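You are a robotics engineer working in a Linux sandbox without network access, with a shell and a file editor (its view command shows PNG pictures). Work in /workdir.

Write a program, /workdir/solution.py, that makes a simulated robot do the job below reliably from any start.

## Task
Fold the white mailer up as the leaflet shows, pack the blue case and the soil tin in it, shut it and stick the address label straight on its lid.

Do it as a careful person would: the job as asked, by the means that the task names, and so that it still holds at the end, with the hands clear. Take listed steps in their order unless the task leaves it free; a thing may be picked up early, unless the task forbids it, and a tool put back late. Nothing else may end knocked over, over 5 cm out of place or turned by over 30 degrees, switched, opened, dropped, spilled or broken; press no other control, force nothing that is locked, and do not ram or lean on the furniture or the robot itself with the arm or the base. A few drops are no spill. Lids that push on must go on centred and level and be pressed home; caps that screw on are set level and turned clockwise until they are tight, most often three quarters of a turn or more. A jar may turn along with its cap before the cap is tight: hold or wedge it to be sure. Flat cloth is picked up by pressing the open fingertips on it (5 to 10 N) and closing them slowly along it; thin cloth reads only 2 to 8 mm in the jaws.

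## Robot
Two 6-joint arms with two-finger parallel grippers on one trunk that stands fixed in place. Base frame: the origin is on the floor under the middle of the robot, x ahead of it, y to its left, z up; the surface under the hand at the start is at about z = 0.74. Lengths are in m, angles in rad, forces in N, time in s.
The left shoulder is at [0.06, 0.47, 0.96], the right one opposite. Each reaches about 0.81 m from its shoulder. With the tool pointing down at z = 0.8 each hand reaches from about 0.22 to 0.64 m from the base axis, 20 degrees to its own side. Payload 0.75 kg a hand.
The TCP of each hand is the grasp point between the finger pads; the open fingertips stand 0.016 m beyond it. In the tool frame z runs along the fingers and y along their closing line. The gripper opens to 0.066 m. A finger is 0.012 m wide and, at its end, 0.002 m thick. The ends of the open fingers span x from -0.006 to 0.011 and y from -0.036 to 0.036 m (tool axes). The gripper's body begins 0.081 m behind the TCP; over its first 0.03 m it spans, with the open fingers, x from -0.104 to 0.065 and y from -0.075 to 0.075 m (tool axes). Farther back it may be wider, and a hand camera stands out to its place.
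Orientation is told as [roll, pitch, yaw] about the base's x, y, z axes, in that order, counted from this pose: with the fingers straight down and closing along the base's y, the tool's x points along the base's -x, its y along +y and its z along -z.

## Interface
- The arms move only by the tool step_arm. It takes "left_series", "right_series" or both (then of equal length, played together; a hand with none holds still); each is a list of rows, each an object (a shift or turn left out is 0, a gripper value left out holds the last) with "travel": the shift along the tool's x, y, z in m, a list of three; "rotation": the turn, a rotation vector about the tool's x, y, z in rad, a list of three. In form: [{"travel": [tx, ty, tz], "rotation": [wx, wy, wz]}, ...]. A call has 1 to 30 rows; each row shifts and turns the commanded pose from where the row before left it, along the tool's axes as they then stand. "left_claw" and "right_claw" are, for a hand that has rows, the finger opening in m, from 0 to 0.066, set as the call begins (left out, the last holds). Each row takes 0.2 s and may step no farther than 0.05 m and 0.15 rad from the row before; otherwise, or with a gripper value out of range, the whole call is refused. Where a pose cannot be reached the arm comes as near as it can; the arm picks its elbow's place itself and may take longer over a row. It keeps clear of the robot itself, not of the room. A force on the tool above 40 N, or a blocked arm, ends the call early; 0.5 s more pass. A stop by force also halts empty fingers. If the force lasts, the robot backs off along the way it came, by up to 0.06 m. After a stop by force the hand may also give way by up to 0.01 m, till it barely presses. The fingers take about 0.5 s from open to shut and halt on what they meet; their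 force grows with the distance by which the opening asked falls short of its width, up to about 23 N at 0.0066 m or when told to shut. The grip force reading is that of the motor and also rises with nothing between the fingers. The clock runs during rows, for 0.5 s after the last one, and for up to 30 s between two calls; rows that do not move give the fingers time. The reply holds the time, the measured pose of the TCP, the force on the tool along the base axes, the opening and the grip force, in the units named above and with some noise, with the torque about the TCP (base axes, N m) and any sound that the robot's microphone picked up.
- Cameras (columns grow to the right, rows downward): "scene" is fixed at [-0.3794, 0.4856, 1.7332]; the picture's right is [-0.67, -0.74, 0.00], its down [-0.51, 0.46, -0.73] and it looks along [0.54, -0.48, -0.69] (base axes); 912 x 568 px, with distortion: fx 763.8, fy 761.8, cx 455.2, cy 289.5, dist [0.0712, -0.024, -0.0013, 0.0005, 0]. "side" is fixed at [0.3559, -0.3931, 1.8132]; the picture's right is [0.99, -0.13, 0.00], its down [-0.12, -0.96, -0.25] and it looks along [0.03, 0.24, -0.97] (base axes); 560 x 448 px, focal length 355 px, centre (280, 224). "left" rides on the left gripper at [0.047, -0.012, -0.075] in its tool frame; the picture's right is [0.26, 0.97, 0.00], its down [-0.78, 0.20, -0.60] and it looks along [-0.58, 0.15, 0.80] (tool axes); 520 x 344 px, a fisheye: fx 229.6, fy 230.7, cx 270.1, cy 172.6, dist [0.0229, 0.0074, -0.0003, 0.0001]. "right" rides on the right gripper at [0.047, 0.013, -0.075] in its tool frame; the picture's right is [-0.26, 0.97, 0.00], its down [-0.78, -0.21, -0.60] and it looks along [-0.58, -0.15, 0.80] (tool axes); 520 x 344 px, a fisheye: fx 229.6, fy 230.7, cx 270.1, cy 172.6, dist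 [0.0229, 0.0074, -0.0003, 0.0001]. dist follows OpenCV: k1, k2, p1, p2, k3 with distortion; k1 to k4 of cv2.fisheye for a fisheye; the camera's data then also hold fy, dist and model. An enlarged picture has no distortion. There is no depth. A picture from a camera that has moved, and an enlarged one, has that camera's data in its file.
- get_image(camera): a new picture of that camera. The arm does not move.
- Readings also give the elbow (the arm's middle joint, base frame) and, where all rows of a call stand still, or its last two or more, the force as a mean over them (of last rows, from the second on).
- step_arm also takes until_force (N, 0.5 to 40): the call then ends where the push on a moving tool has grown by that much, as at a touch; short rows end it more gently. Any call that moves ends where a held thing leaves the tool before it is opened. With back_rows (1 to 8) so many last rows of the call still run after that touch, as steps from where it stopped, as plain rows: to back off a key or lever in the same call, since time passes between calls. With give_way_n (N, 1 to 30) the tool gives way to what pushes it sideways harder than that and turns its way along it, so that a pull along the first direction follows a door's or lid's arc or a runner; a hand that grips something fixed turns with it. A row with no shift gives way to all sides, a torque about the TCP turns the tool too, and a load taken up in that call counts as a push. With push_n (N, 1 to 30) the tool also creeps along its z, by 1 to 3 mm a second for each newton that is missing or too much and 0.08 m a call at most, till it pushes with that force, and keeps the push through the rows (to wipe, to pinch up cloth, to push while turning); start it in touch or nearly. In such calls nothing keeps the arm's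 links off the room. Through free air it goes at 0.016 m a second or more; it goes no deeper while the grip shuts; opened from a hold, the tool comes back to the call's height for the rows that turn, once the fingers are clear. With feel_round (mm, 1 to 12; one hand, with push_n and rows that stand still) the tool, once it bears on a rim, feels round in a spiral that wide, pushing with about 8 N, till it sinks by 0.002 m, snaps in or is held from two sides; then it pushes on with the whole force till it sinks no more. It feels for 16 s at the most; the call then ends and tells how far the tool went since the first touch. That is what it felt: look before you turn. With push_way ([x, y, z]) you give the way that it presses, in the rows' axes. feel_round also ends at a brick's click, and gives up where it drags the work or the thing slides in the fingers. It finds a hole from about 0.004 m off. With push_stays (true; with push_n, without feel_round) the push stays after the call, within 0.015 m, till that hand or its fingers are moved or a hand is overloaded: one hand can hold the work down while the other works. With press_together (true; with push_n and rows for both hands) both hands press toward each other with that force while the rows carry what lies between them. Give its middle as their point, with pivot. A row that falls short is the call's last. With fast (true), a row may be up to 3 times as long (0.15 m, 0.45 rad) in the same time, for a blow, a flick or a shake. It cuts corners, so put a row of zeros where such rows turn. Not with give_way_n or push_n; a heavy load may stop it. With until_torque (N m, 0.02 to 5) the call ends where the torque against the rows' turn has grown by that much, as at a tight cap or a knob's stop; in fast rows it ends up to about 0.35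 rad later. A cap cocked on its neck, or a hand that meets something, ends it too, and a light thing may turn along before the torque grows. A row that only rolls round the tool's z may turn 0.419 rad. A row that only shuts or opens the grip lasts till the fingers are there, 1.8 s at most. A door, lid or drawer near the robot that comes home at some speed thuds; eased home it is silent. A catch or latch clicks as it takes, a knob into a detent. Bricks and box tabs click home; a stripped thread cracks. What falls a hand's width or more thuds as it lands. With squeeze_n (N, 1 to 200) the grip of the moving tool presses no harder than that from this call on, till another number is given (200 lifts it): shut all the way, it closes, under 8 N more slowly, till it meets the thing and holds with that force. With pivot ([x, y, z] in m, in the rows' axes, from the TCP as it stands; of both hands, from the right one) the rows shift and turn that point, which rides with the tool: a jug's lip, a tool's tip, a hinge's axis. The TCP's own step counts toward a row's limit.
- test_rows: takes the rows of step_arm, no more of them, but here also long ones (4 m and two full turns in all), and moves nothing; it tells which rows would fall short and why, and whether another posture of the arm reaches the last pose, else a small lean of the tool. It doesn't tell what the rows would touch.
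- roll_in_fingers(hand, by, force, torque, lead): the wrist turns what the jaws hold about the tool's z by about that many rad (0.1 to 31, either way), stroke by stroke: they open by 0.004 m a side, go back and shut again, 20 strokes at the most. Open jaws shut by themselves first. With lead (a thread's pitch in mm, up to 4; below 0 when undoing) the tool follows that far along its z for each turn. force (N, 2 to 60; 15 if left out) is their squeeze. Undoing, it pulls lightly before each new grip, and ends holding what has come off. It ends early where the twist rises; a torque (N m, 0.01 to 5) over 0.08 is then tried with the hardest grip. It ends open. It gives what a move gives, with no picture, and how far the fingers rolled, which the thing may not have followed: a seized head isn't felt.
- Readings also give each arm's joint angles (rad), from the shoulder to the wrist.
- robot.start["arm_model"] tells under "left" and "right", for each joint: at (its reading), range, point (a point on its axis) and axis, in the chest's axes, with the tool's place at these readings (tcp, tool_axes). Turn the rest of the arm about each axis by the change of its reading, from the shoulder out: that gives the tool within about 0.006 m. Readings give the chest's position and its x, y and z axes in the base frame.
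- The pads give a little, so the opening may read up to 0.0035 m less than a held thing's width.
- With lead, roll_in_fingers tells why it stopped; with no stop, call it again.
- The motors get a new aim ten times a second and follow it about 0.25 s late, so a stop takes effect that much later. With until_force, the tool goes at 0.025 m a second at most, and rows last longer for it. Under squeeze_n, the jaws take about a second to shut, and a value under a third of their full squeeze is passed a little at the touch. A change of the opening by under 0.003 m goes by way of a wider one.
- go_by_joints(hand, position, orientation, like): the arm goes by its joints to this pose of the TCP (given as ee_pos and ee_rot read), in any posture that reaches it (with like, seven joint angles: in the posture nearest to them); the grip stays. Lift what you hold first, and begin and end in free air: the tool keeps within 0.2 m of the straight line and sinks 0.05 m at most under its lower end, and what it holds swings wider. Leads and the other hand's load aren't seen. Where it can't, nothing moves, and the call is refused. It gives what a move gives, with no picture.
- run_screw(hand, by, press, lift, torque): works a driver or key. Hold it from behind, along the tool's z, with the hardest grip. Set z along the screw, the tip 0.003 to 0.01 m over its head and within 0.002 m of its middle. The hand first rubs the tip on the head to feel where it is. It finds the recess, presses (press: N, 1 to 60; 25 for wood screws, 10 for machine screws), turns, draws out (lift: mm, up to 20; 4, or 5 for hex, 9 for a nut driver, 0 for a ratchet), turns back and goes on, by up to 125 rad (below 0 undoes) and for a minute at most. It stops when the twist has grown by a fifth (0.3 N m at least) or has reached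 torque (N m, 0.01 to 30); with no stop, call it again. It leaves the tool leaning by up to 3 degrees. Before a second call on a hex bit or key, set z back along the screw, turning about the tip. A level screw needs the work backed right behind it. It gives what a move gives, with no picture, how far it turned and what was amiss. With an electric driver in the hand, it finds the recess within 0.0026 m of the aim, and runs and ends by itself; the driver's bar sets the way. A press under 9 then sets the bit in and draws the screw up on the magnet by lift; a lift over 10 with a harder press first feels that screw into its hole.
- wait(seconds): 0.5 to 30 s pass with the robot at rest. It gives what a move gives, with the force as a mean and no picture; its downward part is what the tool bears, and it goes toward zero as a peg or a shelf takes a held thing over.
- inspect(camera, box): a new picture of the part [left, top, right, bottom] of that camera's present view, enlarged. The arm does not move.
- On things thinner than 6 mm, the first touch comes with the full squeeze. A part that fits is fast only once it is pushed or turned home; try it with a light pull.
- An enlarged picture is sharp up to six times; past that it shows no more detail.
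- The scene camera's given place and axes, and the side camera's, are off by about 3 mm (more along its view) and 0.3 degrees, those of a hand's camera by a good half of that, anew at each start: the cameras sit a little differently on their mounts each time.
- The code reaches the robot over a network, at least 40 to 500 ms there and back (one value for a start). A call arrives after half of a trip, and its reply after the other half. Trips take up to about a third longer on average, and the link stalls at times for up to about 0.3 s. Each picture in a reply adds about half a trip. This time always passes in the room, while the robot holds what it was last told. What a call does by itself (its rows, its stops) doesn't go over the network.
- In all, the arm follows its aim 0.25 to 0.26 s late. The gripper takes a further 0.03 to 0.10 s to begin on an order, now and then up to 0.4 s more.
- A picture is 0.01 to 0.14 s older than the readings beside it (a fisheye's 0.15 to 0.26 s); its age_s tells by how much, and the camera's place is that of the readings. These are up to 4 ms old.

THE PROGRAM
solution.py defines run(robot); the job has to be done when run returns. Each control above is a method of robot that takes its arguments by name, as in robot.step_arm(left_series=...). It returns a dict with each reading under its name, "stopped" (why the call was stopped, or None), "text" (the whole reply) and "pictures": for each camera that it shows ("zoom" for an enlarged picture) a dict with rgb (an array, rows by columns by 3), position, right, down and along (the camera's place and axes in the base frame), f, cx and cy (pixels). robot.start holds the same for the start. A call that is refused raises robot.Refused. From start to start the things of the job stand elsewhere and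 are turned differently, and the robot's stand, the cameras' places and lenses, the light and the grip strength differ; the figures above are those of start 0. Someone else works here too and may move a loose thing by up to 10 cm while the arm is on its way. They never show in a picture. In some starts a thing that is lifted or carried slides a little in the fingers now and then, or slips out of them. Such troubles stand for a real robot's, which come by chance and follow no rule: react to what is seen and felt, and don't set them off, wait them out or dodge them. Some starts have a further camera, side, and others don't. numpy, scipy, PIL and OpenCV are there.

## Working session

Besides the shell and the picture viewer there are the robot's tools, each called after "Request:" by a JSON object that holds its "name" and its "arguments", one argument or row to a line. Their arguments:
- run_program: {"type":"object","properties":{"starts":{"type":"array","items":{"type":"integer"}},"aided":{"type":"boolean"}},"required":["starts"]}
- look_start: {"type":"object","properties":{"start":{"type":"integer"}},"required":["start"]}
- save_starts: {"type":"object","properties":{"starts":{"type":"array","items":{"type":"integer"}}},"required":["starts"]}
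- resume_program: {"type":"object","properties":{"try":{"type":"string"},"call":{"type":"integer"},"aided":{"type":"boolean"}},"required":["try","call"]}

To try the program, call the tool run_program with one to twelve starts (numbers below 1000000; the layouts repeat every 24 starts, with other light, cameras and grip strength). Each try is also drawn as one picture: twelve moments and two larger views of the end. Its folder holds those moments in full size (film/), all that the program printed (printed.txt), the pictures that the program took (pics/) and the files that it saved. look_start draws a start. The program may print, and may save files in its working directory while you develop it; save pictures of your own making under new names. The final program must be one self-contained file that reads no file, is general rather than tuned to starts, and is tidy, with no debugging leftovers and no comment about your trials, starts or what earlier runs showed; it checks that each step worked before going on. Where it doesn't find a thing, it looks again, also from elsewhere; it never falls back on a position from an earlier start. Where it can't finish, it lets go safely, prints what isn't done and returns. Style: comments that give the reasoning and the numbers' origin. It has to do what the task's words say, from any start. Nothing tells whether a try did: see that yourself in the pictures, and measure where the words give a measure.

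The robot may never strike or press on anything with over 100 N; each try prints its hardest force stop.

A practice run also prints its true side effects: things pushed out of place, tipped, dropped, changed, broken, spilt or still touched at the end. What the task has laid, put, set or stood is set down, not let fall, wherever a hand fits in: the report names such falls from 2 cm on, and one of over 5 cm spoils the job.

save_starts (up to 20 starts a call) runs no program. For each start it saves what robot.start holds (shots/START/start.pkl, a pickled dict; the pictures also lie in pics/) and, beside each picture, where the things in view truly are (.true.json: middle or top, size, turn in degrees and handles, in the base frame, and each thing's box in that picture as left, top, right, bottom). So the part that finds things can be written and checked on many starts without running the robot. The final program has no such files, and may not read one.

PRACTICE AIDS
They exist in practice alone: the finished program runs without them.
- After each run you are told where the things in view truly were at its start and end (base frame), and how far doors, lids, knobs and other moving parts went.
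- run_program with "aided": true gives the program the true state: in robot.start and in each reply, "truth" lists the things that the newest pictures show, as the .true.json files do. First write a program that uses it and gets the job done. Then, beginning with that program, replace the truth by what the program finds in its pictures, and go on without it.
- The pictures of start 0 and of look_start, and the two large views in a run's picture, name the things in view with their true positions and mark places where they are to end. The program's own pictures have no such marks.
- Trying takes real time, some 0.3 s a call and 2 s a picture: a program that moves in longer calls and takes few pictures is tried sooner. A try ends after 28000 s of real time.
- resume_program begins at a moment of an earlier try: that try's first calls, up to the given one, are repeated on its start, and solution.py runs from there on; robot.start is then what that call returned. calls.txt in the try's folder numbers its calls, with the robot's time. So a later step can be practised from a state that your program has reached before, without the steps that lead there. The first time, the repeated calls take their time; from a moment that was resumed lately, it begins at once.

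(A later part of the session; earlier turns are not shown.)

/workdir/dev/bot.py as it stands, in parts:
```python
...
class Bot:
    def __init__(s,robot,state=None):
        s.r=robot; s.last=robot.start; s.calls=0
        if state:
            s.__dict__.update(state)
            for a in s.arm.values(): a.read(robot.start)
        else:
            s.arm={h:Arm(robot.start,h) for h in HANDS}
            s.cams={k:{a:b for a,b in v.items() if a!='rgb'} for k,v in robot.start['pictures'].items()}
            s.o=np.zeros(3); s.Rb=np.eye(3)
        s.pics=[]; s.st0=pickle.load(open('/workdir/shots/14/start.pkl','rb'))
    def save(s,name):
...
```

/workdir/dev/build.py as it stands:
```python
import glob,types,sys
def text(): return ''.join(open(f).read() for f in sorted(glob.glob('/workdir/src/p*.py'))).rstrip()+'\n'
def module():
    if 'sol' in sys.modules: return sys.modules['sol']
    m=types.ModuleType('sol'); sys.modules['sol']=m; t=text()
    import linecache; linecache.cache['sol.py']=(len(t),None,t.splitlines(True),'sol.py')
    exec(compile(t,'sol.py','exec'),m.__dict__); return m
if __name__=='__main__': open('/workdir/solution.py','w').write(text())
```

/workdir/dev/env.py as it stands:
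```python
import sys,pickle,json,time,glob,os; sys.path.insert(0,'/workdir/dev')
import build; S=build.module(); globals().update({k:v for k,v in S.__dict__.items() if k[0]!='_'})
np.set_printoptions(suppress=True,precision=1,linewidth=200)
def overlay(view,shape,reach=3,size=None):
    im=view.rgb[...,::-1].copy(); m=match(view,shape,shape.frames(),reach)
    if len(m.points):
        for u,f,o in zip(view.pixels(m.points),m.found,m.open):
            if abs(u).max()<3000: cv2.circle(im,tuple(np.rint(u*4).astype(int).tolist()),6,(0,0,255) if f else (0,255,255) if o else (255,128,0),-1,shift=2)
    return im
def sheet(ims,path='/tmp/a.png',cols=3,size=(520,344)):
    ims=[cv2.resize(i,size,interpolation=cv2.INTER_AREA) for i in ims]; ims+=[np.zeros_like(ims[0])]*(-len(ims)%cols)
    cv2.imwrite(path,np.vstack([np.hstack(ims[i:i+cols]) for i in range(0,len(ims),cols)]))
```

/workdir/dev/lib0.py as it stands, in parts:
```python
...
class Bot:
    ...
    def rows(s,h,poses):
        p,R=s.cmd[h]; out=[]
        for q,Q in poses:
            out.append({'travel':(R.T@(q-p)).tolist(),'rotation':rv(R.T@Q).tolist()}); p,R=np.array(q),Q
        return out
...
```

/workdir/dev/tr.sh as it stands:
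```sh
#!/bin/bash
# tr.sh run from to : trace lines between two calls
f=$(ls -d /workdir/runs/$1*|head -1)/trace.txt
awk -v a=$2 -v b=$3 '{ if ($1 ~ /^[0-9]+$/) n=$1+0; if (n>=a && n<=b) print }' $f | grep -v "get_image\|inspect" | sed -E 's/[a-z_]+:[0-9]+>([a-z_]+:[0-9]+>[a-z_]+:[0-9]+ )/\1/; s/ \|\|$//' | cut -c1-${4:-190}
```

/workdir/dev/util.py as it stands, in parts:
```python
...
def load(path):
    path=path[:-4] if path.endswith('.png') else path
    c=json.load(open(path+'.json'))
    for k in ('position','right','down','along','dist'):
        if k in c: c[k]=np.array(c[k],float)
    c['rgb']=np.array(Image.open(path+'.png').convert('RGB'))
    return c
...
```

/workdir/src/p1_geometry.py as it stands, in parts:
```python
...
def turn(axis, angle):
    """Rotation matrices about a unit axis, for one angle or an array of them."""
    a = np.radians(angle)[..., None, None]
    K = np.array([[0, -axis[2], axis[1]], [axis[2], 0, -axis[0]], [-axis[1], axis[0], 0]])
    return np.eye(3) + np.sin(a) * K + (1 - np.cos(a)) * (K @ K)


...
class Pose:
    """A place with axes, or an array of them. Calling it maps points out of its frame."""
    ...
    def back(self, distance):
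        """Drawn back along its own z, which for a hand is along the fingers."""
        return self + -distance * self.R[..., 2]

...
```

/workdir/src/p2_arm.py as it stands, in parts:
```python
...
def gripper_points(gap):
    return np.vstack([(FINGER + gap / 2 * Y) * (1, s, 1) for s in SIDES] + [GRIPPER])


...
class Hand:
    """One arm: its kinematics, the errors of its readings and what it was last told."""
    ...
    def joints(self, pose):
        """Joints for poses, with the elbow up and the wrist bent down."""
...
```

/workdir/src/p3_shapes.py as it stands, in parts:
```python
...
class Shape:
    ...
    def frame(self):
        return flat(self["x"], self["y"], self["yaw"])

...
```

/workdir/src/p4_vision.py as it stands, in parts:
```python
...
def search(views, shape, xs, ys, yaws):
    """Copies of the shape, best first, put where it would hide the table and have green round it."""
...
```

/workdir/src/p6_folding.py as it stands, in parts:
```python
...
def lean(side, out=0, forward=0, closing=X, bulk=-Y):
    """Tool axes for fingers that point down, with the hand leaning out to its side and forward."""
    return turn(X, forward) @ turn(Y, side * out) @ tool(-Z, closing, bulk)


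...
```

```bash
cd /workdir; cat > /tmp/b.py <<'E'
import sys; sys.path.insert(0,'/workdir/dev')
from env import *
D=pickle.load(open('/workdir/runs/080_start14/body.pkl','rb'))
st=pickle.load(open('/workdir/shots/14/start.pkl','rb')); H={s:Hand(st,s) for s in SIDES}
from collections import Counter
print(Counter(re.sub(r'[\d.]+','#',r.split('(row')[-1].split(';')[0]) for *_,r in D))
G=gripper_points(66); rows=[]
for s,R,y,z,r in D:
    m=re.search(r"\(row (\d+): the arm would meet the robot's body",r)
    if not m: continue
    k=int(m[1]); x=430-8*(k-1)+4; P=Pose((x,y,z),R); g=P(G)
    low=g[g[:,2]<140]; i=low[:,0].argmin() if len(low) else None
    j=g[:,0].argmin()
    w=P(-TIP-WRIST*Z)
    rows.append((y,f's{s:+d} k{k} tip {P.p} lowest-x under140 {low[i] if len(low) else 0} minx {g[j]} local {G[j]} wrist {w}'))
for y,t in sorted(rows)[::2]: print(t)
E
python /tmp/b.py | cut -c1-200 | head -70
```

```text
Counter({" #: the arm would meet the robot's body": 79, ' #: joint # at its end (# is at the shoulder)': 58, 'every row is in reach': 42, ' #: the arm would meet the other arm': 8, " #: the arm can't 
s+1 k23 tip [ 258.  -311.2    3. ] lowest-x under140 [ 160.9 -296.6   86.5] minx [ 160.9 -296.6   86.5] local [  63.5   22.  -110. ] wrist [ 195.2 -285.9  207.9]
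s+1 k27 tip [ 226.  -284.9   40. ] lowest-x under140 [  78.1 -289.8  133.4] minx [  72.  -289.4  154. ] local [-112.5   26.  -153. ] wrist [ 162.2 -280.7  246.1]
s+1 k29 tip [ 210.  -271.1   75. ] lowest-x under140 [  29.4 -278.8  138.7] minx [  29.4 -278.8  138.7] local [-112.5   26.  -153. ] wrist [  87.8 -260.6  252.6]
s+1 k27 tip [ 226.  -254.9   40. ] lowest-x under140 [ 161.2 -280.1  136.8] minx [ 161.2 -280.1  136.8] local [-22.5 -76.  -89. ] wrist [ 257.2 -325.4  241.6]
s+1 k28 tip [ 218.  -226.5   40. ] lowest-x under140 [  86.2 -257.7  137.8] minx [  81.2 -262.3  169.4] local [-112.5   26.  -153. ] wrist [ 181.7 -256.9  250.5]
s+1 k19 tip [ 290.  -186.5    3. ] lowest-x under140 [ 165.  -110.7  126.9] minx [ 155.1 -194.   195.4] local [ -37.5   22.  -231. ] wrist [ 190.9 -219.4  191.9]
s+1 k29 tip [ 210.  -168.7   40. ] lowest-x under140 [  79.3 -209.8  135.6] minx [  74.  -214.8  167. ] local [-112.5   26.  -153. ] wrist [ 172.5 -202.2  249.9]
s+1 k12 tip [ 346.  -126.1   40. ] lowest-x under140 [ 164.8 -118.3  102. ] minx [ 164.8 -118.3  102. ] local [-112.5   26.  -153. ] wrist [223.3 -92.8 214.4]
s+1 k28 tip [218.  -94.5  40. ] lowest-x under140 [  93.1 -134.5  130.8] minx [  89.2 -149.9  170.7] local [-112.5   26.  -153. ] wrist [ 196.  -171.7  240.3]
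s+1 k26 tip [234.  -86.8  40. ] lowest-x under140 [149.4 -86.5 139.8] minx [ 148.5 -104.1  149. ] local [ -22.5  -76.  -115. ] wrist [216.1 -81.1 255. ]
s+1 k29 tip [210.  -77.8  75. ] lowest-x under140 [ 53.7 -95.2 131.5] minx [ 39.7 -99.2 160.3] local [-112.5   26.  -153. ] wrist [ 113.6 -104.2  266.3]
s+1 k24 tip [250. -63.   3.] lowest-x under140 [ 169.4 -118.   103. ] minx [ 169.4 -118.   103. ] local [ -22.5   76.  -115. ] wrist [ 246.8 -169.1  190.9]
s+1 k29 tip [210. -56.  75.] lowest-x under140 [ 27.9 -83.2 128.4] minx [ 27.9 -83.2 128.4] local [-112.5   26.  -153. ] wrist [ 79.8 -72.1 246.4]
s+1 k26 tip [234.  -52.4  40. ] lowest-x under140 [ 66.7 -64.3 132.7] minx [ 66.7 -64.3 132.7] local [-112.5   26.  -153. ] wrist [144.1 -58.5 236.1]
s+1 k16 tip [314. -46.   3.] lowest-x under140 [ 134.7 -117.1  133.2] minx [ 134.7 -117.1  133.2] local [  17.5   22.  -231. ] wrist [ 166.4 -126.3  138.4]
s-1 k20 tip [282.  -13.2  40. ] lowest-x under140 [164.2  13.   85.3] minx [129.6  45.9 205.6] local [  17.5  -22.  -231. ] wrist [160.6  58.1 203.6]
s-1 k27 tip [226.   -3.8  40. ] lowest-x under140 [ 96.2   8.1 131.9] minx [ 90.1  16.9 173.6] local [-112.5  -26.  -153. ] wrist [192.8  39.7 248.7]
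s+1 k17 tip [306.    0.8  40. ] lowest-x under140 [ 167.1 -105.5  138.4] minx [131.8 -81.9 174.4] local [ -37.5   22.  -231. ] wrist [ 168.4 -105.4  167.9]
s-1 k28 tip [218.    4.2   3. ] lowest-x under140 [104.7  54.8 103.1] minx [104.7  54.8 103.1] local [-112.5  -26.  -110. ] wrist [219.7 103.  194.8]
s-1 k22 tip [266.   15.5  40. ] lowest-x under140 [149.1  16.   94.3] minx [118.6  18.5 220.1] local [  17.5   22.  -231. ] wrist [147.9   2.5 220.2]
s-1 k27 tip [226.   17.5  40. ] lowest-x under140 [152.5  30.1 132.9] minx [152.5  30.1 132.9] local [ 22.5 -76.  -89. ] wrist [237.9  17.7 255.5]
s+1 k15 tip [322.   21.9   3. ] lowest-x under140 [153.7 -70.5 138.6] minx [153.7 -70.5 138.6] local [ -37.5   22.  -231. ] wrist [194.8 -86.4 139.6]
s-1 k18 tip [298.  23.   3.] lowest-x under140 [173.7  26.6  66.6] minx [162.5  36.6 194.6] local [ -37.5  -22.  -231. ] wrist [192.9  67.3 186.2]
s-1 k27 tip [226.   34.9   3. ] lowest-x under140 [145.9  61.5 100.4] minx [145.9  61.5 100.4] local [  63.5   22.  -110. ] wrist [202.1  89.6 210.4]
s+1 k29 tip [210.   52.3  40. ] lowest-x under140 [123.3 -12.8 109.8] minx [123.3 -12.8 109.8] local [  63.5  -22.  -110. ] wrist [165.2 -56.4 221. ]
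s-1 k23 tip [258.  77.   3.] lowest-x under140 [166.4 111.5 102.7] minx [166.4 111.5 102.7] local [  22.5   76.  -115. ] wrist [234.4 156.7 202.2]
s-1 k17 tip [306.  113.7  40. ] lowest-x under140 [164.8  26.  135.4] minx [140.8 103.7 206.9] local [ -37.5  -22.  -231. ] wrist [175.8 130.  211.3]
s-1 k25 tip [242.  136.5  40. ] lowest-x under140 [149.8 166.9 138.7] minx [148.6 158.4 141.5] local [ -22.5  -76.  -115. ] wrist [211.9 203.9 242.8]
s-1 k18 tip [298.  145.6   3. ] lowest-x under140 [161.9 170.9 134.5] minx [135.5 173.1 167.3] local [  17.5  -22.  -231. ] wrist [163.  154.5 171.2]
s-1 k27 tip [226.  152.2   3. ] lowest-x under140 [158.6 155.7 101.2] minx [158.6 155.7 101.2] local [ 22.5  76.  -89. ] wrist [249.6 198.5 212.5]
s-1 k28 tip [218.  155.8  40. ] lowest-x under140 [159.2 200.8 133.4] minx [159.2 200.8 133.4] local [-22.5 -76.  -89. ] wrist [260.7 270.  218.1]
s-1 k12 tip [346. 177.   3.] lowest-x under140 [159.1 166.1  44.2] minx [159.1 166.1  44.2] local [-112.5  -26.  -153. ] wrist [204.3 164.2 165.3]
s-1 k29 tip [210.  206.9  40. ] lowest-x under140 [171.6 261.5 104.7] minx [108.1 209.6 162.6] local [-112.5  -26.  -110. ] wrist [231.7 231.4 253.3]
s-1 k18 tip [298. 215.   3.] lowest-x under140 [164.3 237.4 137.5] minx [138.8 239.4 171. ] local [  17.5  -22.  -231. ] wrist [167.7 223.2 174.9]
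s-1 k29 tip [210.  233.8  75. ] lowest-x under140 [158.6 231.8 133.9] minx [149.  222.  176.7] local [-22.5  76.  -89. ] wrist [250.2 214.3 286.1]
s-1 k27 tip [226.  242.2  40. ] lowest-x under140 [118.  231.9 109.6] minx [102.9 246.  237.4] local [  17.5  -22.  -231. ] wrist [128.5 266.4 231. ]
s-1 k24 tip [250.  250.7  40. ] lowest-x under140 [149.1 311.5 115. ] minx [149.1 311.5 115. ] local [  22.5  -76.  -115. ] wrist [205.7 366.4 216.7]
s-1 k22 tip [266.  263.9   3. ] lowest-x under140 [165.  299.2  74.9] minx [163.6 373.2 181.1] local [  17.5  -22.  -231. ] wrist [189.8 385.3 164.3]
s-1 k17 tip [306.  300.5  40. ] lowest-x under140 [174.4 296.9  86.7] minx [146.4 296.5 212.5] local [ -37.5  -22.  -231. ] wrist [176.8 328.2 210.7]
s-1 k20 tip [282.  325.4  75. ] lowest-x under140 [157.3 399.6 136.1] minx [144.3 405.4 181.7] local [-112.5   26.  -153. ] wrist [245.8 441.3 253.4]
```

```bash
cd /workdir; cat > /tmp/b.py <<'E'
import sys; sys.path.insert(0,'/workdir/dev')
from env import *
D=pickle.load(open('/workdir/runs/080_start14/body.pkl','rb'))
G=GRIPPER; xs=np.arange(430,430-29*8,-8)
C=[]
for s,R,y,z,r in D:
    m=re.search(r"\(row (\d+): the arm would meet the robot's body",r)
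    if m and int(m[1])>1: C.append((R,y,z,xs[int(m[1])-1]+4,1))
    elif r.startswith('every'): C.append((R,y,z,xs[-1],0))
print(len(C))
def limit(R,y,z,xa,za,r,xb):
    P=Pose((0,y,z),R); g=P(G); a=xa-g[g[:,2]<za,0].min() if (g[:,2]<za).any() else -1e3
    w=P(-TIP-WRIST*Z); dz=max(w[2]-za,0)
    b=xa+np.sqrt(r*r-dz*dz)-w[0] if dz<r else -1e3
    return max(a,b,xb-w[0])
res=[]
for xa in range(150,182,4):
  for za in range(90,141,5):
    for r in (40,60,80,100,120):
      for xb in (60,90,120,150):
        e=np.array([(lambda l:l-x if hit else max(l-x,0))(limit(R,y,z,xa,za,r,xb)) for R,y,z,x,hit in C])
        res.append((np.minimum(abs(e),30).mean(),xa,za,r,xb))
res.sort(); print(np.array(res[:6]))
_,xa,za,r,xb=res[0]
for R,y,z,x,hit in C:
    l=limit(R,y,z,xa,za,r,xb)
    if (hit and abs(l-x)>9) or (not hit and l>x+9):
        P=Pose((x,y,z),R); g=P(G); d=np.maximum(g[:,0]-xa,0)**2+np.maximum(g[:,2]-za,0)**2; i=d.argmin()
        print(hit,round(l-x),P.p,'wrist',P(-TIP-WRIST*Z),'near',g[i],G[i])
E
python /tmp/b.py | cut -c1-200 | head -70
```

```text
121
[[ 10.5 166.   95.   40.   60. ]
 [ 10.8 166.  100.   40.   60. ]
 [ 10.9 170.   95.   40.   60. ]
 [ 10.9 162.  110.   40.   60. ]
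 [ 10.9 166.   95.   40.   90. ]
 [ 11.  162.  100.   40.   60. ]]
1 -87 [210.    2.3  40. ] wrist [146.9 -45.8 240.7] near [130.2 -49.2  95.3] [ 63.5 -22.  -87. ]
1 19 [226.   34.9   3. ] wrist [202.1  89.6 210.4] near [164.   43.2  83.6] [ 53.    4.4 -87. ]
1 -113 [ 210.  -168.7   40. ] wrist [ 172.5 -202.2  249.9] near [ 173.  -256.9  111.1] [-22.5  76.  -89. ]
1 -186 [282.  325.4  75. ] wrist [245.8 441.3 253.4] near [166.7 425.4 121.2] [-112.5  -26.  -110. ]
1 -152 [242.  136.5  40. ] wrist [211.9 203.9 242.8] near [158.  192.4 103.4] [ 22.5 -76.  -89. ]
1 12 [250.  250.7  40. ] wrist [205.7 366.4 216.7] near [154.5 297.3  93.9] [ 22.5 -76.  -89. ]
1 82 [234.  -52.4  40. ] wrist [144.1 -58.5 236.1] near [ 85.6 -52.7  94.4] [-112.5   15.6 -110. ]
1 -190 [210.  233.8  75. ] wrist [250.2 214.3 286.1] near [172.4 183.  168.1] [ 22.5  65.1 -89. ]
1 -197 [ 226.  -254.9   40. ] wrist [ 257.2 -325.4  241.6] near [ 177.5 -382.8  121.9] [-112.5  -26.  -110. ]
1 -199 [218.  154.6  40. ] wrist [258.6 147.6 251.8] near [178.4 136.9 137.4] [ 22.5  54.3 -89. ]
1 13 [ 226.  -143.7    3. ] wrist [ 234.3 -149.8  218.6] near [ 153.4 -167.3   94.5] [-22.5 -76.  -89. ]
1 -156 [234.  -86.8  40. ] wrist [216.1 -81.1 255. ] near [151.2 -60.1 121.5] [ 22.5 -76.  -89. ]
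1 -110 [234.  262.8  75. ] wrist [169.5 229.1 278.2] near [132.  251.8 135.6] [-22.5 -76.  -89. ]
1 -54 [210.  -77.8  75. ] wrist [ 113.6 -104.2  266.3] near [ 58.4 -93.8 122. ] [-112.5   26.  -110. ]
1 -143 [250.  209.6  40. ] wrist [203.2 190.4 249.8] near [165.  165.7 108.7] [-13.5 -76.  -89. ]
1 -133 [218.  17.  75.] wrist [192.6 131.  256.5] near [170.3 108.2 113.6] [ 63.5 -22.  -87. ]
1 -109 [ 226.  -309.4   75. ] wrist [ 169.3 -315.6  283.1] near [ 126.9 -323.9  139.6] [ 22.5  76.  -89. ]
1 -118 [218.    6.4  75. ] wrist [177.5  25.8 286.1] near [161.7  67.8 146.7] [ 63.5 -22.  -87. ]
1 -28 [218.  223.3   3. ] wrist [263.7 203.6 213. ] near [168.1 184.5 101.6] [  4.5  76.  -89. ]
1 10 [346. 316.   3.] wrist [185.1 322.8 146.7] near [155.7 330.   20.9] [-112.5  -26.  -153. ]
1 38 [210.   52.3  40. ] wrist [165.2 -56.4 221. ] near [160.4 -67.1  92.8] [  22.5  -76.  -115. ]
1 -205 [218.  273.8  40. ] wrist [264.7 251.1 249.5] near [173.6 242.  138.4] [-22.5 -65.1 -89. ]
1 -117 [226.  133.9  75. ] wrist [176.8 196.2 275.7] near [139.8 194.1 131.2] [-22.5  76.  -89. ]
1 -23 [322.  -16.8   3. ] wrist [162.8   7.4 146.7] near [173.7 -15.  105.8] [  17.5  -22.  -178.3]
1 113 [210. -56.  75.] wrist [ 79.8 -72.1 246.4] near [ 53.5 -79.9  94. ] [-112.5   26.  -110. ]
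1 17 [266.   15.5  40. ] wrist [147.9   2.5 220.2] near [161.8  18.8  93.7] [  53.    22.  -102.3]
1 -12 [314. -46.   3.] wrist [ 166.4 -126.3  138.4] near [171.1 -97.3 100.6] [  17.5   22.  -178.3]
1 62 [ 226.  -275.3   40. ] wrist [ 169.5 -353.2  233.2] near [ 103.8 -359.4   94.7] [-112.5   15.6 -110. ]
1 40 [226.  242.2  40. ] wrist [128.5 266.4 231. ] near [149.1 273.3  94.5] [ 42.5  22.  -87. ]
1 9 [234.   79.7   3. ] wrist [238.4  93.6 218.3] near [161.6  68.8  94.4] [ -4.5 -76.  -89. ]
1 -122 [ 226.  -182.6   40. ] wrist [ 181.7 -190.8  251.1] near [ 165.3 -251.7  115.9] [-22.5  76.  -89. ]
1 -28 [ 210.  -271.1   75. ] wrist [  87.8 -260.6  252.6] near [  53.3 -280.9  103. ] [-112.5   26.  -110. ]
1 -178 [226.   17.5  40. ] wrist [237.9  17.7 255.5] near [163.2  31.6 132.3] [ 22.5 -65.1 -89. ]
0 24 [206.   85.7   3. ] wrist [208.7 143.6 210.9] near [164.3  86.6  93.1] [ 42.5 -22.  -87. ]
1 -172 [210.  206.9  40. ] wrist [231.7 231.4 253.3] near [174.3 282.1 125.3] [-22.5 -76.  -89. ]
1 -20 [330.  18.   3.] wrist [164.6  19.7 141.6] near [169.4  53.1 105.6] [ -37.5   22.  -188.8]
1 -102 [ 226.  -284.9   40. ] wrist [ 162.2 -280.7  246.1] near [  84.2 -290.1  112.8] [-112.5   26.  -110. ]
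1 10 [274.   65.5   3. ] wrist [148.2  62.1 178.3] near [165.3  71.7  59.7] [  53.    13.2 -110. ]
1 -53 [218.  155.8  40. ] wrist [260.7 270.  218.1] near [164.2 237.6 108. ] [ 22.5 -76.  -89. ]
1 -98 [ 218.  -267.8   40. ] wrist [ 158.1 -244.8  246.1] near [  85.6 -216.   112.3] [-112.5  -26.  -110. ]
1 40 [258.  -71.7   3. ] wrist [218.9 -38.2 212.6] near [134.3 -13.6  85.3] [-112.5  -26.  -110. ]
1 9 [346.   24.5   3. ] wrist [187.3 -30.2 138.7] near [156.5  33.6  30.5] [-112.5  -26.  -153. ]
1 -122 [ 218.  -226.5   40. ] wrist [ 181.7 -256.9  250.5] near [ 175.8 -311.7  111.9] [-22.5  76.  -89. ]
1 -133 [226.   -3.8  40. ] wrist [192.8  39.7 248.7] near [170.4  78.1 106.3] [-22.5 -76.  -89. ]
```

```bash
cd /workdir; for r in 14 3 8 12; do n=$(grep "== .* lift the front wall$" runs/079_start$r/trace.txt | awk '{print $2}'); m=$(grep -A200 "== .* lift the front wall$" runs/079_start$r/trace.txt | grep -m1 "prise.*press\|prise:1059\|prise:1058" | awk '{print $1}'); echo "--- $r"; dev/tr.sh 079_start$r $n $((n+110)) 150 | grep "prise\|CAL\|LOOK" | grep -v "fly\|arrive" | head -16; grep CAL runs/079_start$r/trace.txt; done
```

```text
--- 14
   LOOK 335 7 -89 err [-1.1  3.  -0.3] lBE=86(86) agree 243/255 cpu 0.2
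   LOOK 335 6 -89 err [-0.9  2.8 -0.2] agree 319/367 cpu 0.3
   LOOK 383 3 -89 err [-1.1  3.1  0.1] agree 324/375 cpu 0.3
   LOOK 383 3 -89 err [-1.1  2.9  0.1] agree 313/361 cpu 0.3
   LOOK 389 3 -90 err [-1.3  3.   0.1] agree 310/360 cpu 0.3
   LOOK 389 2 -90 err [-1.9  2.8 -0.1] agree 248/264 cpu 0.2
168 t249 prise:1056 |l -43 -90 4 e -1 -1 -1 F 0 0 1 g65.8
169 t251 prise:1057 |l -43 -89 2 e -1 -1 0 F -7 -4 20 g65.5
170 t253 prise:1058 |l -43 -87 2 e -1 -3 0 F -7 -7 20 g59.3
171 t254 prise:1059 |l -45 -75 14 e -3 4 -5 F 0 -2 7 g39.5 || box 388 0 -90
172 t256 prise:1061 |l -45 -80 20 e -3 -1 -3 F 5 4 -2 g47.3
173 t258 prise:1062 |l -41 -91 55 e 1 -3 -2 F 4 2 -1 g47.3
   LOOK 388 3 -90 err [-0.5  3.2 -0.1] FW=-1(0) agree 260/269 cpu 0.2
   LOOK 387 3 -90 err [-1.5  3.  -0.1] agree 273/287 cpu 0.2
185 t277 prise:1056 |l -43 -88 5 e -1 0 -1 F 1 0 1 g66.0
186 t278 prise:1057 |l -44 -88 2 e -2 0 0 F -9 -5 20 g65.5
   CAL right [-0.9  0.  -0.2  3.1  0.1  1.2] left [-0.9  0.7 -0.9  3.6  1.7  2.6]
--- 3
   LOOK 375 11 -82 err [-2.2  1.6  0.4] lBE=86(86) agree 153/198 cpu 0.2
   LOOK 374 11 -82 err [-3.3  1.1  0.4] agree 155/207 cpu 0.2
158 t241 prise:1056 |l -43 -89 5 e -1 -1 0 F 0 0 1 g65.9
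159 t242 prise:1057 |l -44 -89 1 e -2 -1 0 F -7 -3 19 g65.9
160 t244 prise:1058 |l -44 -89 1 e -2 -6 -1 F -9 -6 20 g65.8
161 t246 prise:1059 |l -44 -74 14 e -2 5 -6 F 0 -1 12 g40.2
162 t247 prise:1061 |l -43 -80 19 e -1 -1 -3 F 2 2 -2 g48.2
163 t250 prise:1062 |l -42 -92 56 e 0 -3 -1 F 4 1 -2 g48.2
   LOOK 374 11 -82 err [-2.3  1.7  0.2] FW=-1(0) agree 166/202 cpu 0.2
   LOOK 373 11 -82 err [-3.2  1.6  0.2] agree 172/227 cpu 0.2
173 t265 prise:1056 |l -44 -90 4 e -2 -1 -2 F -2 0 1 g65.9
174 t267 prise:1057 |l -45 -90 2 e -3 -2 0 F -10 -5 20 g65.4
175 t269 prise:1058 |l -45 -86 2 e -3 -3 0 F -8 -4 21 g58.6
176 t271 prise:1059 |l -45 -75 14 e -3 4 -5 F 0 -1 13 g42.2
177 t272 prise:1061 |l -44 -78 20 e -2 0 -2 F 4 2 -2 g50.2
178 t274 prise:1062 |l -41 -92 55 e 1 -4 -2 F 4 0 -1 g50.2
   CAL right [ 1.7  0.1  0.2 -3.4 -1.  -1.7] left [-0.2  0.6 -0.6  2.   2.2  1.3]
--- 8
   LOOK 359 -84 -71 err [ 7.6  0.7 -0.2] lBE=86(86) agree 183/204 cpu 0.1
   LOOK 359 -85 -71 err [ 8.1  0.2 -0.1] agree 213/237 cpu 0.2
203 t291 prise:1056 |r 43 -88 4 e 1 0 -1 F -1 0 1 g66.0
204 t292 prise:1057 |r 44 -88 3 e 2 0 1 F 7 -8 23 g65.2
205 t294 prise:1058 |r 44 -85 3 e 2 -2 1 F 5 -10 23 g60.8
206 t297 prise:1059 |r 43 -79 21 e 1 0 2 F 0 -6 20 g58.8 || FW=39
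207 t298 prise:1061 |r 42 -80 23 e 0 -2 1 F -1 2 1 g65.6 || box 352 -83 -71 FW=14
208 t300 prise:1062 |r 41 -88 57 e -1 0 0 F -1 3 0 g66.0
   LOOK 360 -83 -71 err [ 8. -0. -0.] FW=12(14) agree 152/203 cpu 0.2
   LOOK 360 -83 -71 err [ 8.3  0.3 -0. ] agree 216/238 cpu 0.3
   LOOK 366 -81 -68 err [ 8.   0.8 -0.2] FW=75(82) agree 151/157 cpu 0.2 WRONG
   LOOK 367 -82 -68 err [ 8.6  0.5 -0.2] agree 209/287 cpu 0.2
   LOOK 348 -43 -95 err [ 8.7 -0.2 -0.3] agree 214/260 cpu 0.2
   LOOK 348 -43 -94 err [ 8.9 -0.2 -0.2] agree 195/249 cpu 0.3
   LOOK 344 -42 -99 err [8.9 0.1 0. ] agree 202/250 cpu 0.3
   LOOK 344 -42 -99 err [ 8.3  0.5 -0. ] agree 237/269 cpu 0.3
   CAL right [ 1.2  0.1 -0.4 -2.8 -2.7 -3.4] left [-0.3  0.2  0.   1.7 -2.4  0.6]
--- 12
   LOOK 369 -12 -105 err [-1.6 -2.8 -0.2] lBE=84(89) agree 174/188 cpu 0.2
   LOOK 368 -12 -105 err [-2.5 -2.9 -0.1] agree 224/250 cpu 0.2
408 t625 prise:1056 |l -44 -89 6 e -2 -1 0 F -1 0 2 g66.1
409 t627 prise:1057 |l -44 -89 2 e -2 0 1 F -7 -7 19 g65.1
410 t629 prise:1058 |l -44 -86 3 e -2 -2 1 F -7 -8 19 g60.5 || box 371 -10 -105
411 t632 prise:1059 |l -44 -80 20 e -2 -1 1 F -3 -6 18 g57.7 || FW=37
412 t633 prise:1061 |l -43 -79 23 e -1 0 1 F 3 5 0 g65.8 || box 375 -13 -105 FW=14
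413 t636 prise:1062 |l -40 -89 57 e 2 -1 1 F 1 3 -1 g65.8
   LOOK 373 -16 -105 err [-1.4 -2.8 -0.2] FW=12(14) agree 173/187 cpu 0.2
   LOOK 373 -15 -105 err [-1.9 -2.  -0.2] agree 305/325 cpu 0.3
   LOOK 392 -17 -115 err [-1.6 -2.5 -0.1] FW=68(69) agree 188/202 cpu 0.1
   LOOK 392 -17 -115 err [-1.7 -2.1 -0.1] agree 322/348 cpu 0.4
   LOOK 396 -17 -117 err [-1.  -3.1 -0.1] FW=84(84) agree 188/202 cpu 0.2
   LOOK 396 -17 -117 err [-1.4 -2.7 -0.1] agree 316/344 cpu 0.3
   LOOK 397 -16 -117 err [-1.1 -2.7  0.1] lFE=85(86) agree 184/202 cpu 0.2
   LOOK 396 -15 -117 err [-1.5 -1.8  0.1] agree 292/314 cpu 0.3
   CAL right [ 1.   0.6 -0.6 -4.4  1.4  1. ] left [ 0.8  0.1 -0.2 -2.1  0.9  0.4]
```

```bash
cd /workdir; cat dev/mock.py | cut -c1-220; cat dev/plan_test.py | cut -c1-220
```

```text
"""kinematic dry run: python errors, times and clearances"""
import sys; sys.path.insert(0,'/workdir/dev')
from plan_test import *
import traceback
k=int(sys.argv[1]); r=fake(k); st=r.robot.start
class M:
    class Refused(Exception): pass
    start=st; t=0; n=0; pics=0; worst={}
    P={h.name:h.told@Pose(-TIP) for h in r.hands.values()}; G=dict(left=66,right=66)
    def reply(s):
        s.n+=1; o=dict(stopped=None,text='')
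        for h,p in s.P.items(): o.update({h+'_ee_pos':(p.p+TABLE)/1e3,h+'_ee_rot':Rotation.from_matrix(p.R@DOWN).as_euler('xyz'),h+'_finger_gap':s.G[h]/1e3,h+'_joint angles':[0]*7})
        return o
    def wait(s,seconds): s.t+=seconds+.3; return s.reply()
    def go_by_joints(s,hand,position,orientation,like): s.t+=2; s.P[hand]=Pose(1e3*np.array(position)-TABLE,Rotation.from_euler('xyz',orientation).as_matrix()@DOWN); return s.reply()
    def step_arm(s,**k):
        n=len(k.get('left_series') or k['right_series']); s.t+=.2*n+.9
        where='>'.join(f'{f.name}:{f.lineno}' for f in traceback.extract_stack() if f.filename=='sol.py' and f.name not in('run','work','play','follow','go','<lambda>'))
        for i in range(n):
            for h in s.P:
                if h+'_series' in k:
                    row=k[h+'_series'][i]; assert np.linalg.norm(row['travel'])<.05 and np.linalg.norm(row['rotation'])<.15,where
                    s.P[h]=s.P[h]@Pose(1e3*np.array(row['travel']),rotation(row['rotation'])); s.G[h]=1e3*k.get(h+'_claw',s.G[h]/1e3)
            C={h:(s.P[h]@Pose(TIP))(gripper_points(s.G[h])) for h in s.P}; nb=len(GRIPPER); m=cKDTree(r.mailer.points())
            d=dict(hands=cKDTree(C['left']).query(C['right'],distance_upper_bound=30)[0].min())
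            for h in C:
                if h+'_series' in k:
                    d[h+' body-card']=m.query(C[h][-nb:],distance_upper_bound=30)[0].min(); d[h+' body-ground']=r.ground.above(C[h][-nb:]).min()+6
                    if 'fly' in where: d[h+' fly']=min(m.query(C[h],distance_upper_bound=30)[0].min(),r.ground.above(C[h]).min()+6)
            for a,v in d.items():
                if v<12: s.worst[where,a]=min(v,s.worst.get((where,a),99))
        return s.reply()
m=r.robot=M()
for h in r.hands.values(): h.lag[:]=0; h.lag_doubt[:]=0
Hand.learn=lambda h:None; S.STIFFNESS=S.STIFFNESS*1e3
def look(x,*c,hands=()): m.pics+=1+len(hands); x.frame=x.mailer.frame()
def fnd(x,t,hands=()): m.pics+=3
Rig.look=look; Rig.require=lambda *a:None; S.find=fnd
def cl(x): x.label.placed=True
S.check_labelled=cl
room=S.make_room
def mr(x,steps):
    print(f'{m.n} t{m.t:.0f} pics {m.pics} {steps[0].name}',place_of(x))
    for (w,a),v in m.worst.items(): print('      ',w,a,round(v))
    m.worst.clear(); return room(x,steps)
S.make_room=mr
for h in r.hands.values(): r.park(h)
S.work(r,S.steps_of_job())
for h in r.hands.values(): r.park(h)
print(m.n,m.t,m.pics,m.worst)
import sys; sys.path.insert(0,'/workdir/dev')
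from env import *
def truth(k): return {t['name']:t for f in glob.glob(f'/workdir/shots/{k}/pics/*.true.json') for t in (lambda j: j if isinstance(j,list) else j.get('things',j))(json.load(open(f)))}
def fake(k):
    class R: start=pickle.load(open(f'/workdir/shots/{k}/start.pkl','rb'))
    r=Rig(R); T=truth(k)
    fr=lambda n:flat(*(1e3*np.array(T[n]['centre'][:2])),T[n]['yaw'])
    m=T['white mailer']; r.mailer=r.mailer.but(dict(x=1e3*m['centre'][0],y=1e3*m['centre'][1],yaw=m['yaw'])); r.frame=r.mailer.frame()
    r.case.frame=fr('blue case')+8*Z; r.tin.frame=fr('soil tin')+8*Z; r.label.frame=fr('address label')+75*Z
    g=r.ground; g.carve(list(r.wide.values()),r.mailer,r.case,r.label); seen=g.heights.copy()
    b=fr('blue case').inverse()(g.cells); f=fr('address label').inverse()(g.cells)
    H=np.where((abs(b[:,0])<76)&(abs(b[:,1]+39)<86),26,0)+np.where((abs(f[:,0])<60)&(abs(f[:,1]-41)<60),75,0)
    H=np.where((g.cells[:,0]>620)&(cv2.erode(seen,np.ones((5,5))).ravel()>100)&(H==0),330,H); g.settle(H.astype(float)); g.seen=seen
    return r
if __name__=='__main__':
    steps=steps_of_job()
    for k in map(int,sys.argv[1:]):
        r=fake(k); out=[f'{k}: {place_of(r).astype(int)}']; t0=time.time()
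        def sl(r,moves,end): r.expect(dict(zip(('x','y','yaw'),end))); out.append(f'>{np.rint(end).astype(int)}'+('!' if sl.P[:,np.abs(shift_to(r,PLACES)).sum(1).argmin()].min()>30 else ''))
        def ct(t,P): sl.P=P; C=costs_to(t,P); c=C[np.abs(shift_to(r,PLACES)).sum(1).argmin()]; out.append(f'|{i}'+(f' COST{c:.0f}' if c>60 else '')); return C
        S.slide=sl; S.costs_to=ct; Rig.withdraw=lambda r:None
        for i,s in enumerate(steps):
            try: way=make_room(r,steps[i:])
            except (Stuck,Setback) as e: out.append(f'STUCK {i} {e};'); way=s.ways[0]
            if s.ways.index(way): out.append(f'w{i}')
            t=Rehearsal(r); way(t); r.expect({k:v for k,v in t.mailer.state.items() if k not in('x','y','yaw')})
        print(' '.join(' '.join(out).split()).replace('[ ','['),f'{time.time()-t0:.0f}s',flush=True)
```

```bash
cd /workdir; cat > /tmp/c.py <<'E'
import sys; sys.path.insert(0,'/workdir/dev')
from env import *; import hook
for run,n in (('079_start8',305),('079_start12',542),('079_start14',None),('079_start3',None)):
    f=sorted(glob.glob(f'/workdir/runs/{run}/ck*.pkl'),key=lambda s:int(re.findall(r'\d+',s)[-1]))[-1] if n is None else f'/workdir/runs/{run}/ck{n}.pkl'
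    r,T,th=pickle.load(open(f,'rb'))
    for h in r.hands.values(): print(run,h.name,h.aim_known,(1e3*h.lag.T).round().astype(int).tolist())
    if run=='079_start8':
        r.frame=r.mailer.frame(); h=r.hands[-1]; s=-1; ear=('back ear',s)
        P=on(r,ear,(127.5*s,97.5,1.5),{'back':0,ear:83})@Pose(R=turn(Y,90*s)@lean(s,0,-8))
        for b in (50,33,16,0): print(np.degrees(h.joints(r.frame@P.back(b))))
E
python /tmp/c.py; dev/tr.sh 079_start8 305 312; grep -h " e " runs/079_start*/trace.txt | grep "grasp:1024" | sed -E 's/.*grasp:1024//' | cut -c1-110
```

```text
079_start8 right True [[0, 1, 1, 0, 0, 3], [5, 9, 8, 1, 1, 5], [0, 14, 16, 27, 23, 0]]
079_start8 left True [[3, 14, -13, -2, 7, 0], [5, 13, 8, 2, 1, 7], [0, 23, 7, 15, 22, 0]]
[-43.2  64.2  25.2 -10.2  93.4 146.6]
[-43.5  63.9  29.  -10.2  89.9 146.9]
[-43.8  64.1  31.7 -10.3  87.  147.2]
[-44.1  64.7  33.5 -10.3  84.5 147.3]
079_start12 right True [[1, 8, 4, -1, -7, -1], [6, 11, 8, 0, 3, 5], [0, 23, 11, 17, 27, -1]]
079_start12 left True [[5, 9, -7, 0, 10, 6], [5, 11, 8, 3, 0, 6], [0, 15, 24, 25, 24, 0]]
079_start14 right True [[0, 2, 0, 2, 3, -4], [4, 9, 5, 3, 1, 6], [0, 17, 15, 28, 9, 0]]
079_start14 left True [[-2, 13, -14, -1, 6, -2], [5, 11, 10, 0, -1, 5], [0, 22, 7, 25, 16, 0]]
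079_start3 right True [[-3, 7, -7, 3, -1, -6], [6, 11, 9, 1, 1, 5], [0, 20, 8, 33, 21, 0]]
079_start3 left True [[-2, 6, -6, 1, 4, -3], [6, 12, 8, 0, 1, 6], [0, 20, 9, 35, 14, 0]]
   LOOK 343 -41 -100 err [ 8.1  1.1 -0. ] rFE=85(86) agree 169/220 cpu 0.1
== 305 t449 roll one side wall
   way 0
306 t456 approach:972>fly:888 |r 33 0 89 e 1 0 1 F 2 0 1 g0.0
307 t462 approach:972>fly:888 |l -116 101 112 e -16 -4 24 F -3 -5 0 g35.8
308 t465 approach:972>fly:888 |l -102 104 88 e -1 -1 0 F -4 -5 -1 g35.8
   LOOK 344 -41 -100 err [ 8.9  0.4 -0. ] agree 306/360 cpu 0.3
312 t466 approach:976>arrive:858 |r 31 0 88 e -1 0 0 F 0 0 2 g0.0 |l -101 104 89 e -1 0 1 F -4 -4 0 g35.8
 |r 22 49 3 e 3 -1 -2 F 9 -3 20 g30.1 |l -133 -63 36 e -1 -1 0 F 1 0 1 g29.7 ||
 |r 134 -61 36 e 2 1 0 F 0 -1 1 g30.1 |l -22 49 5 e -2 -1 -1 F -6 -5 21 g29.7 ||
 |r 37 -2 2 e 5 -2 -1 F 11 -4 23 g0.0 |l -96 95 38 e -1 -2 0 F 0 0 1 g36.0 ||
 |r 35 -3 3 e 3 -3 -1 F 9 -3 23 g0.0 |l -95 67 56 e -1 0 1 F -2 -2 1 g36.4 ||
 |r 22 49 6 e 2 -1 1 F 9 -6 24 g29.6 |l -133 -63 36 e -1 -1 0 F 0 1 1 g30.4 ||
 |r 133 -61 36 e 1 1 0 F 0 0 1 g29.6 |l -24 50 5 e -4 0 -1 F -4 -4 19 g29.8 ||
 |r 36 0 5 e 4 0 1 F 12 -3 28 g0.0 |l -96 94 30 e -2 -3 -8 F -2 -2 1 g35.8 ||
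```

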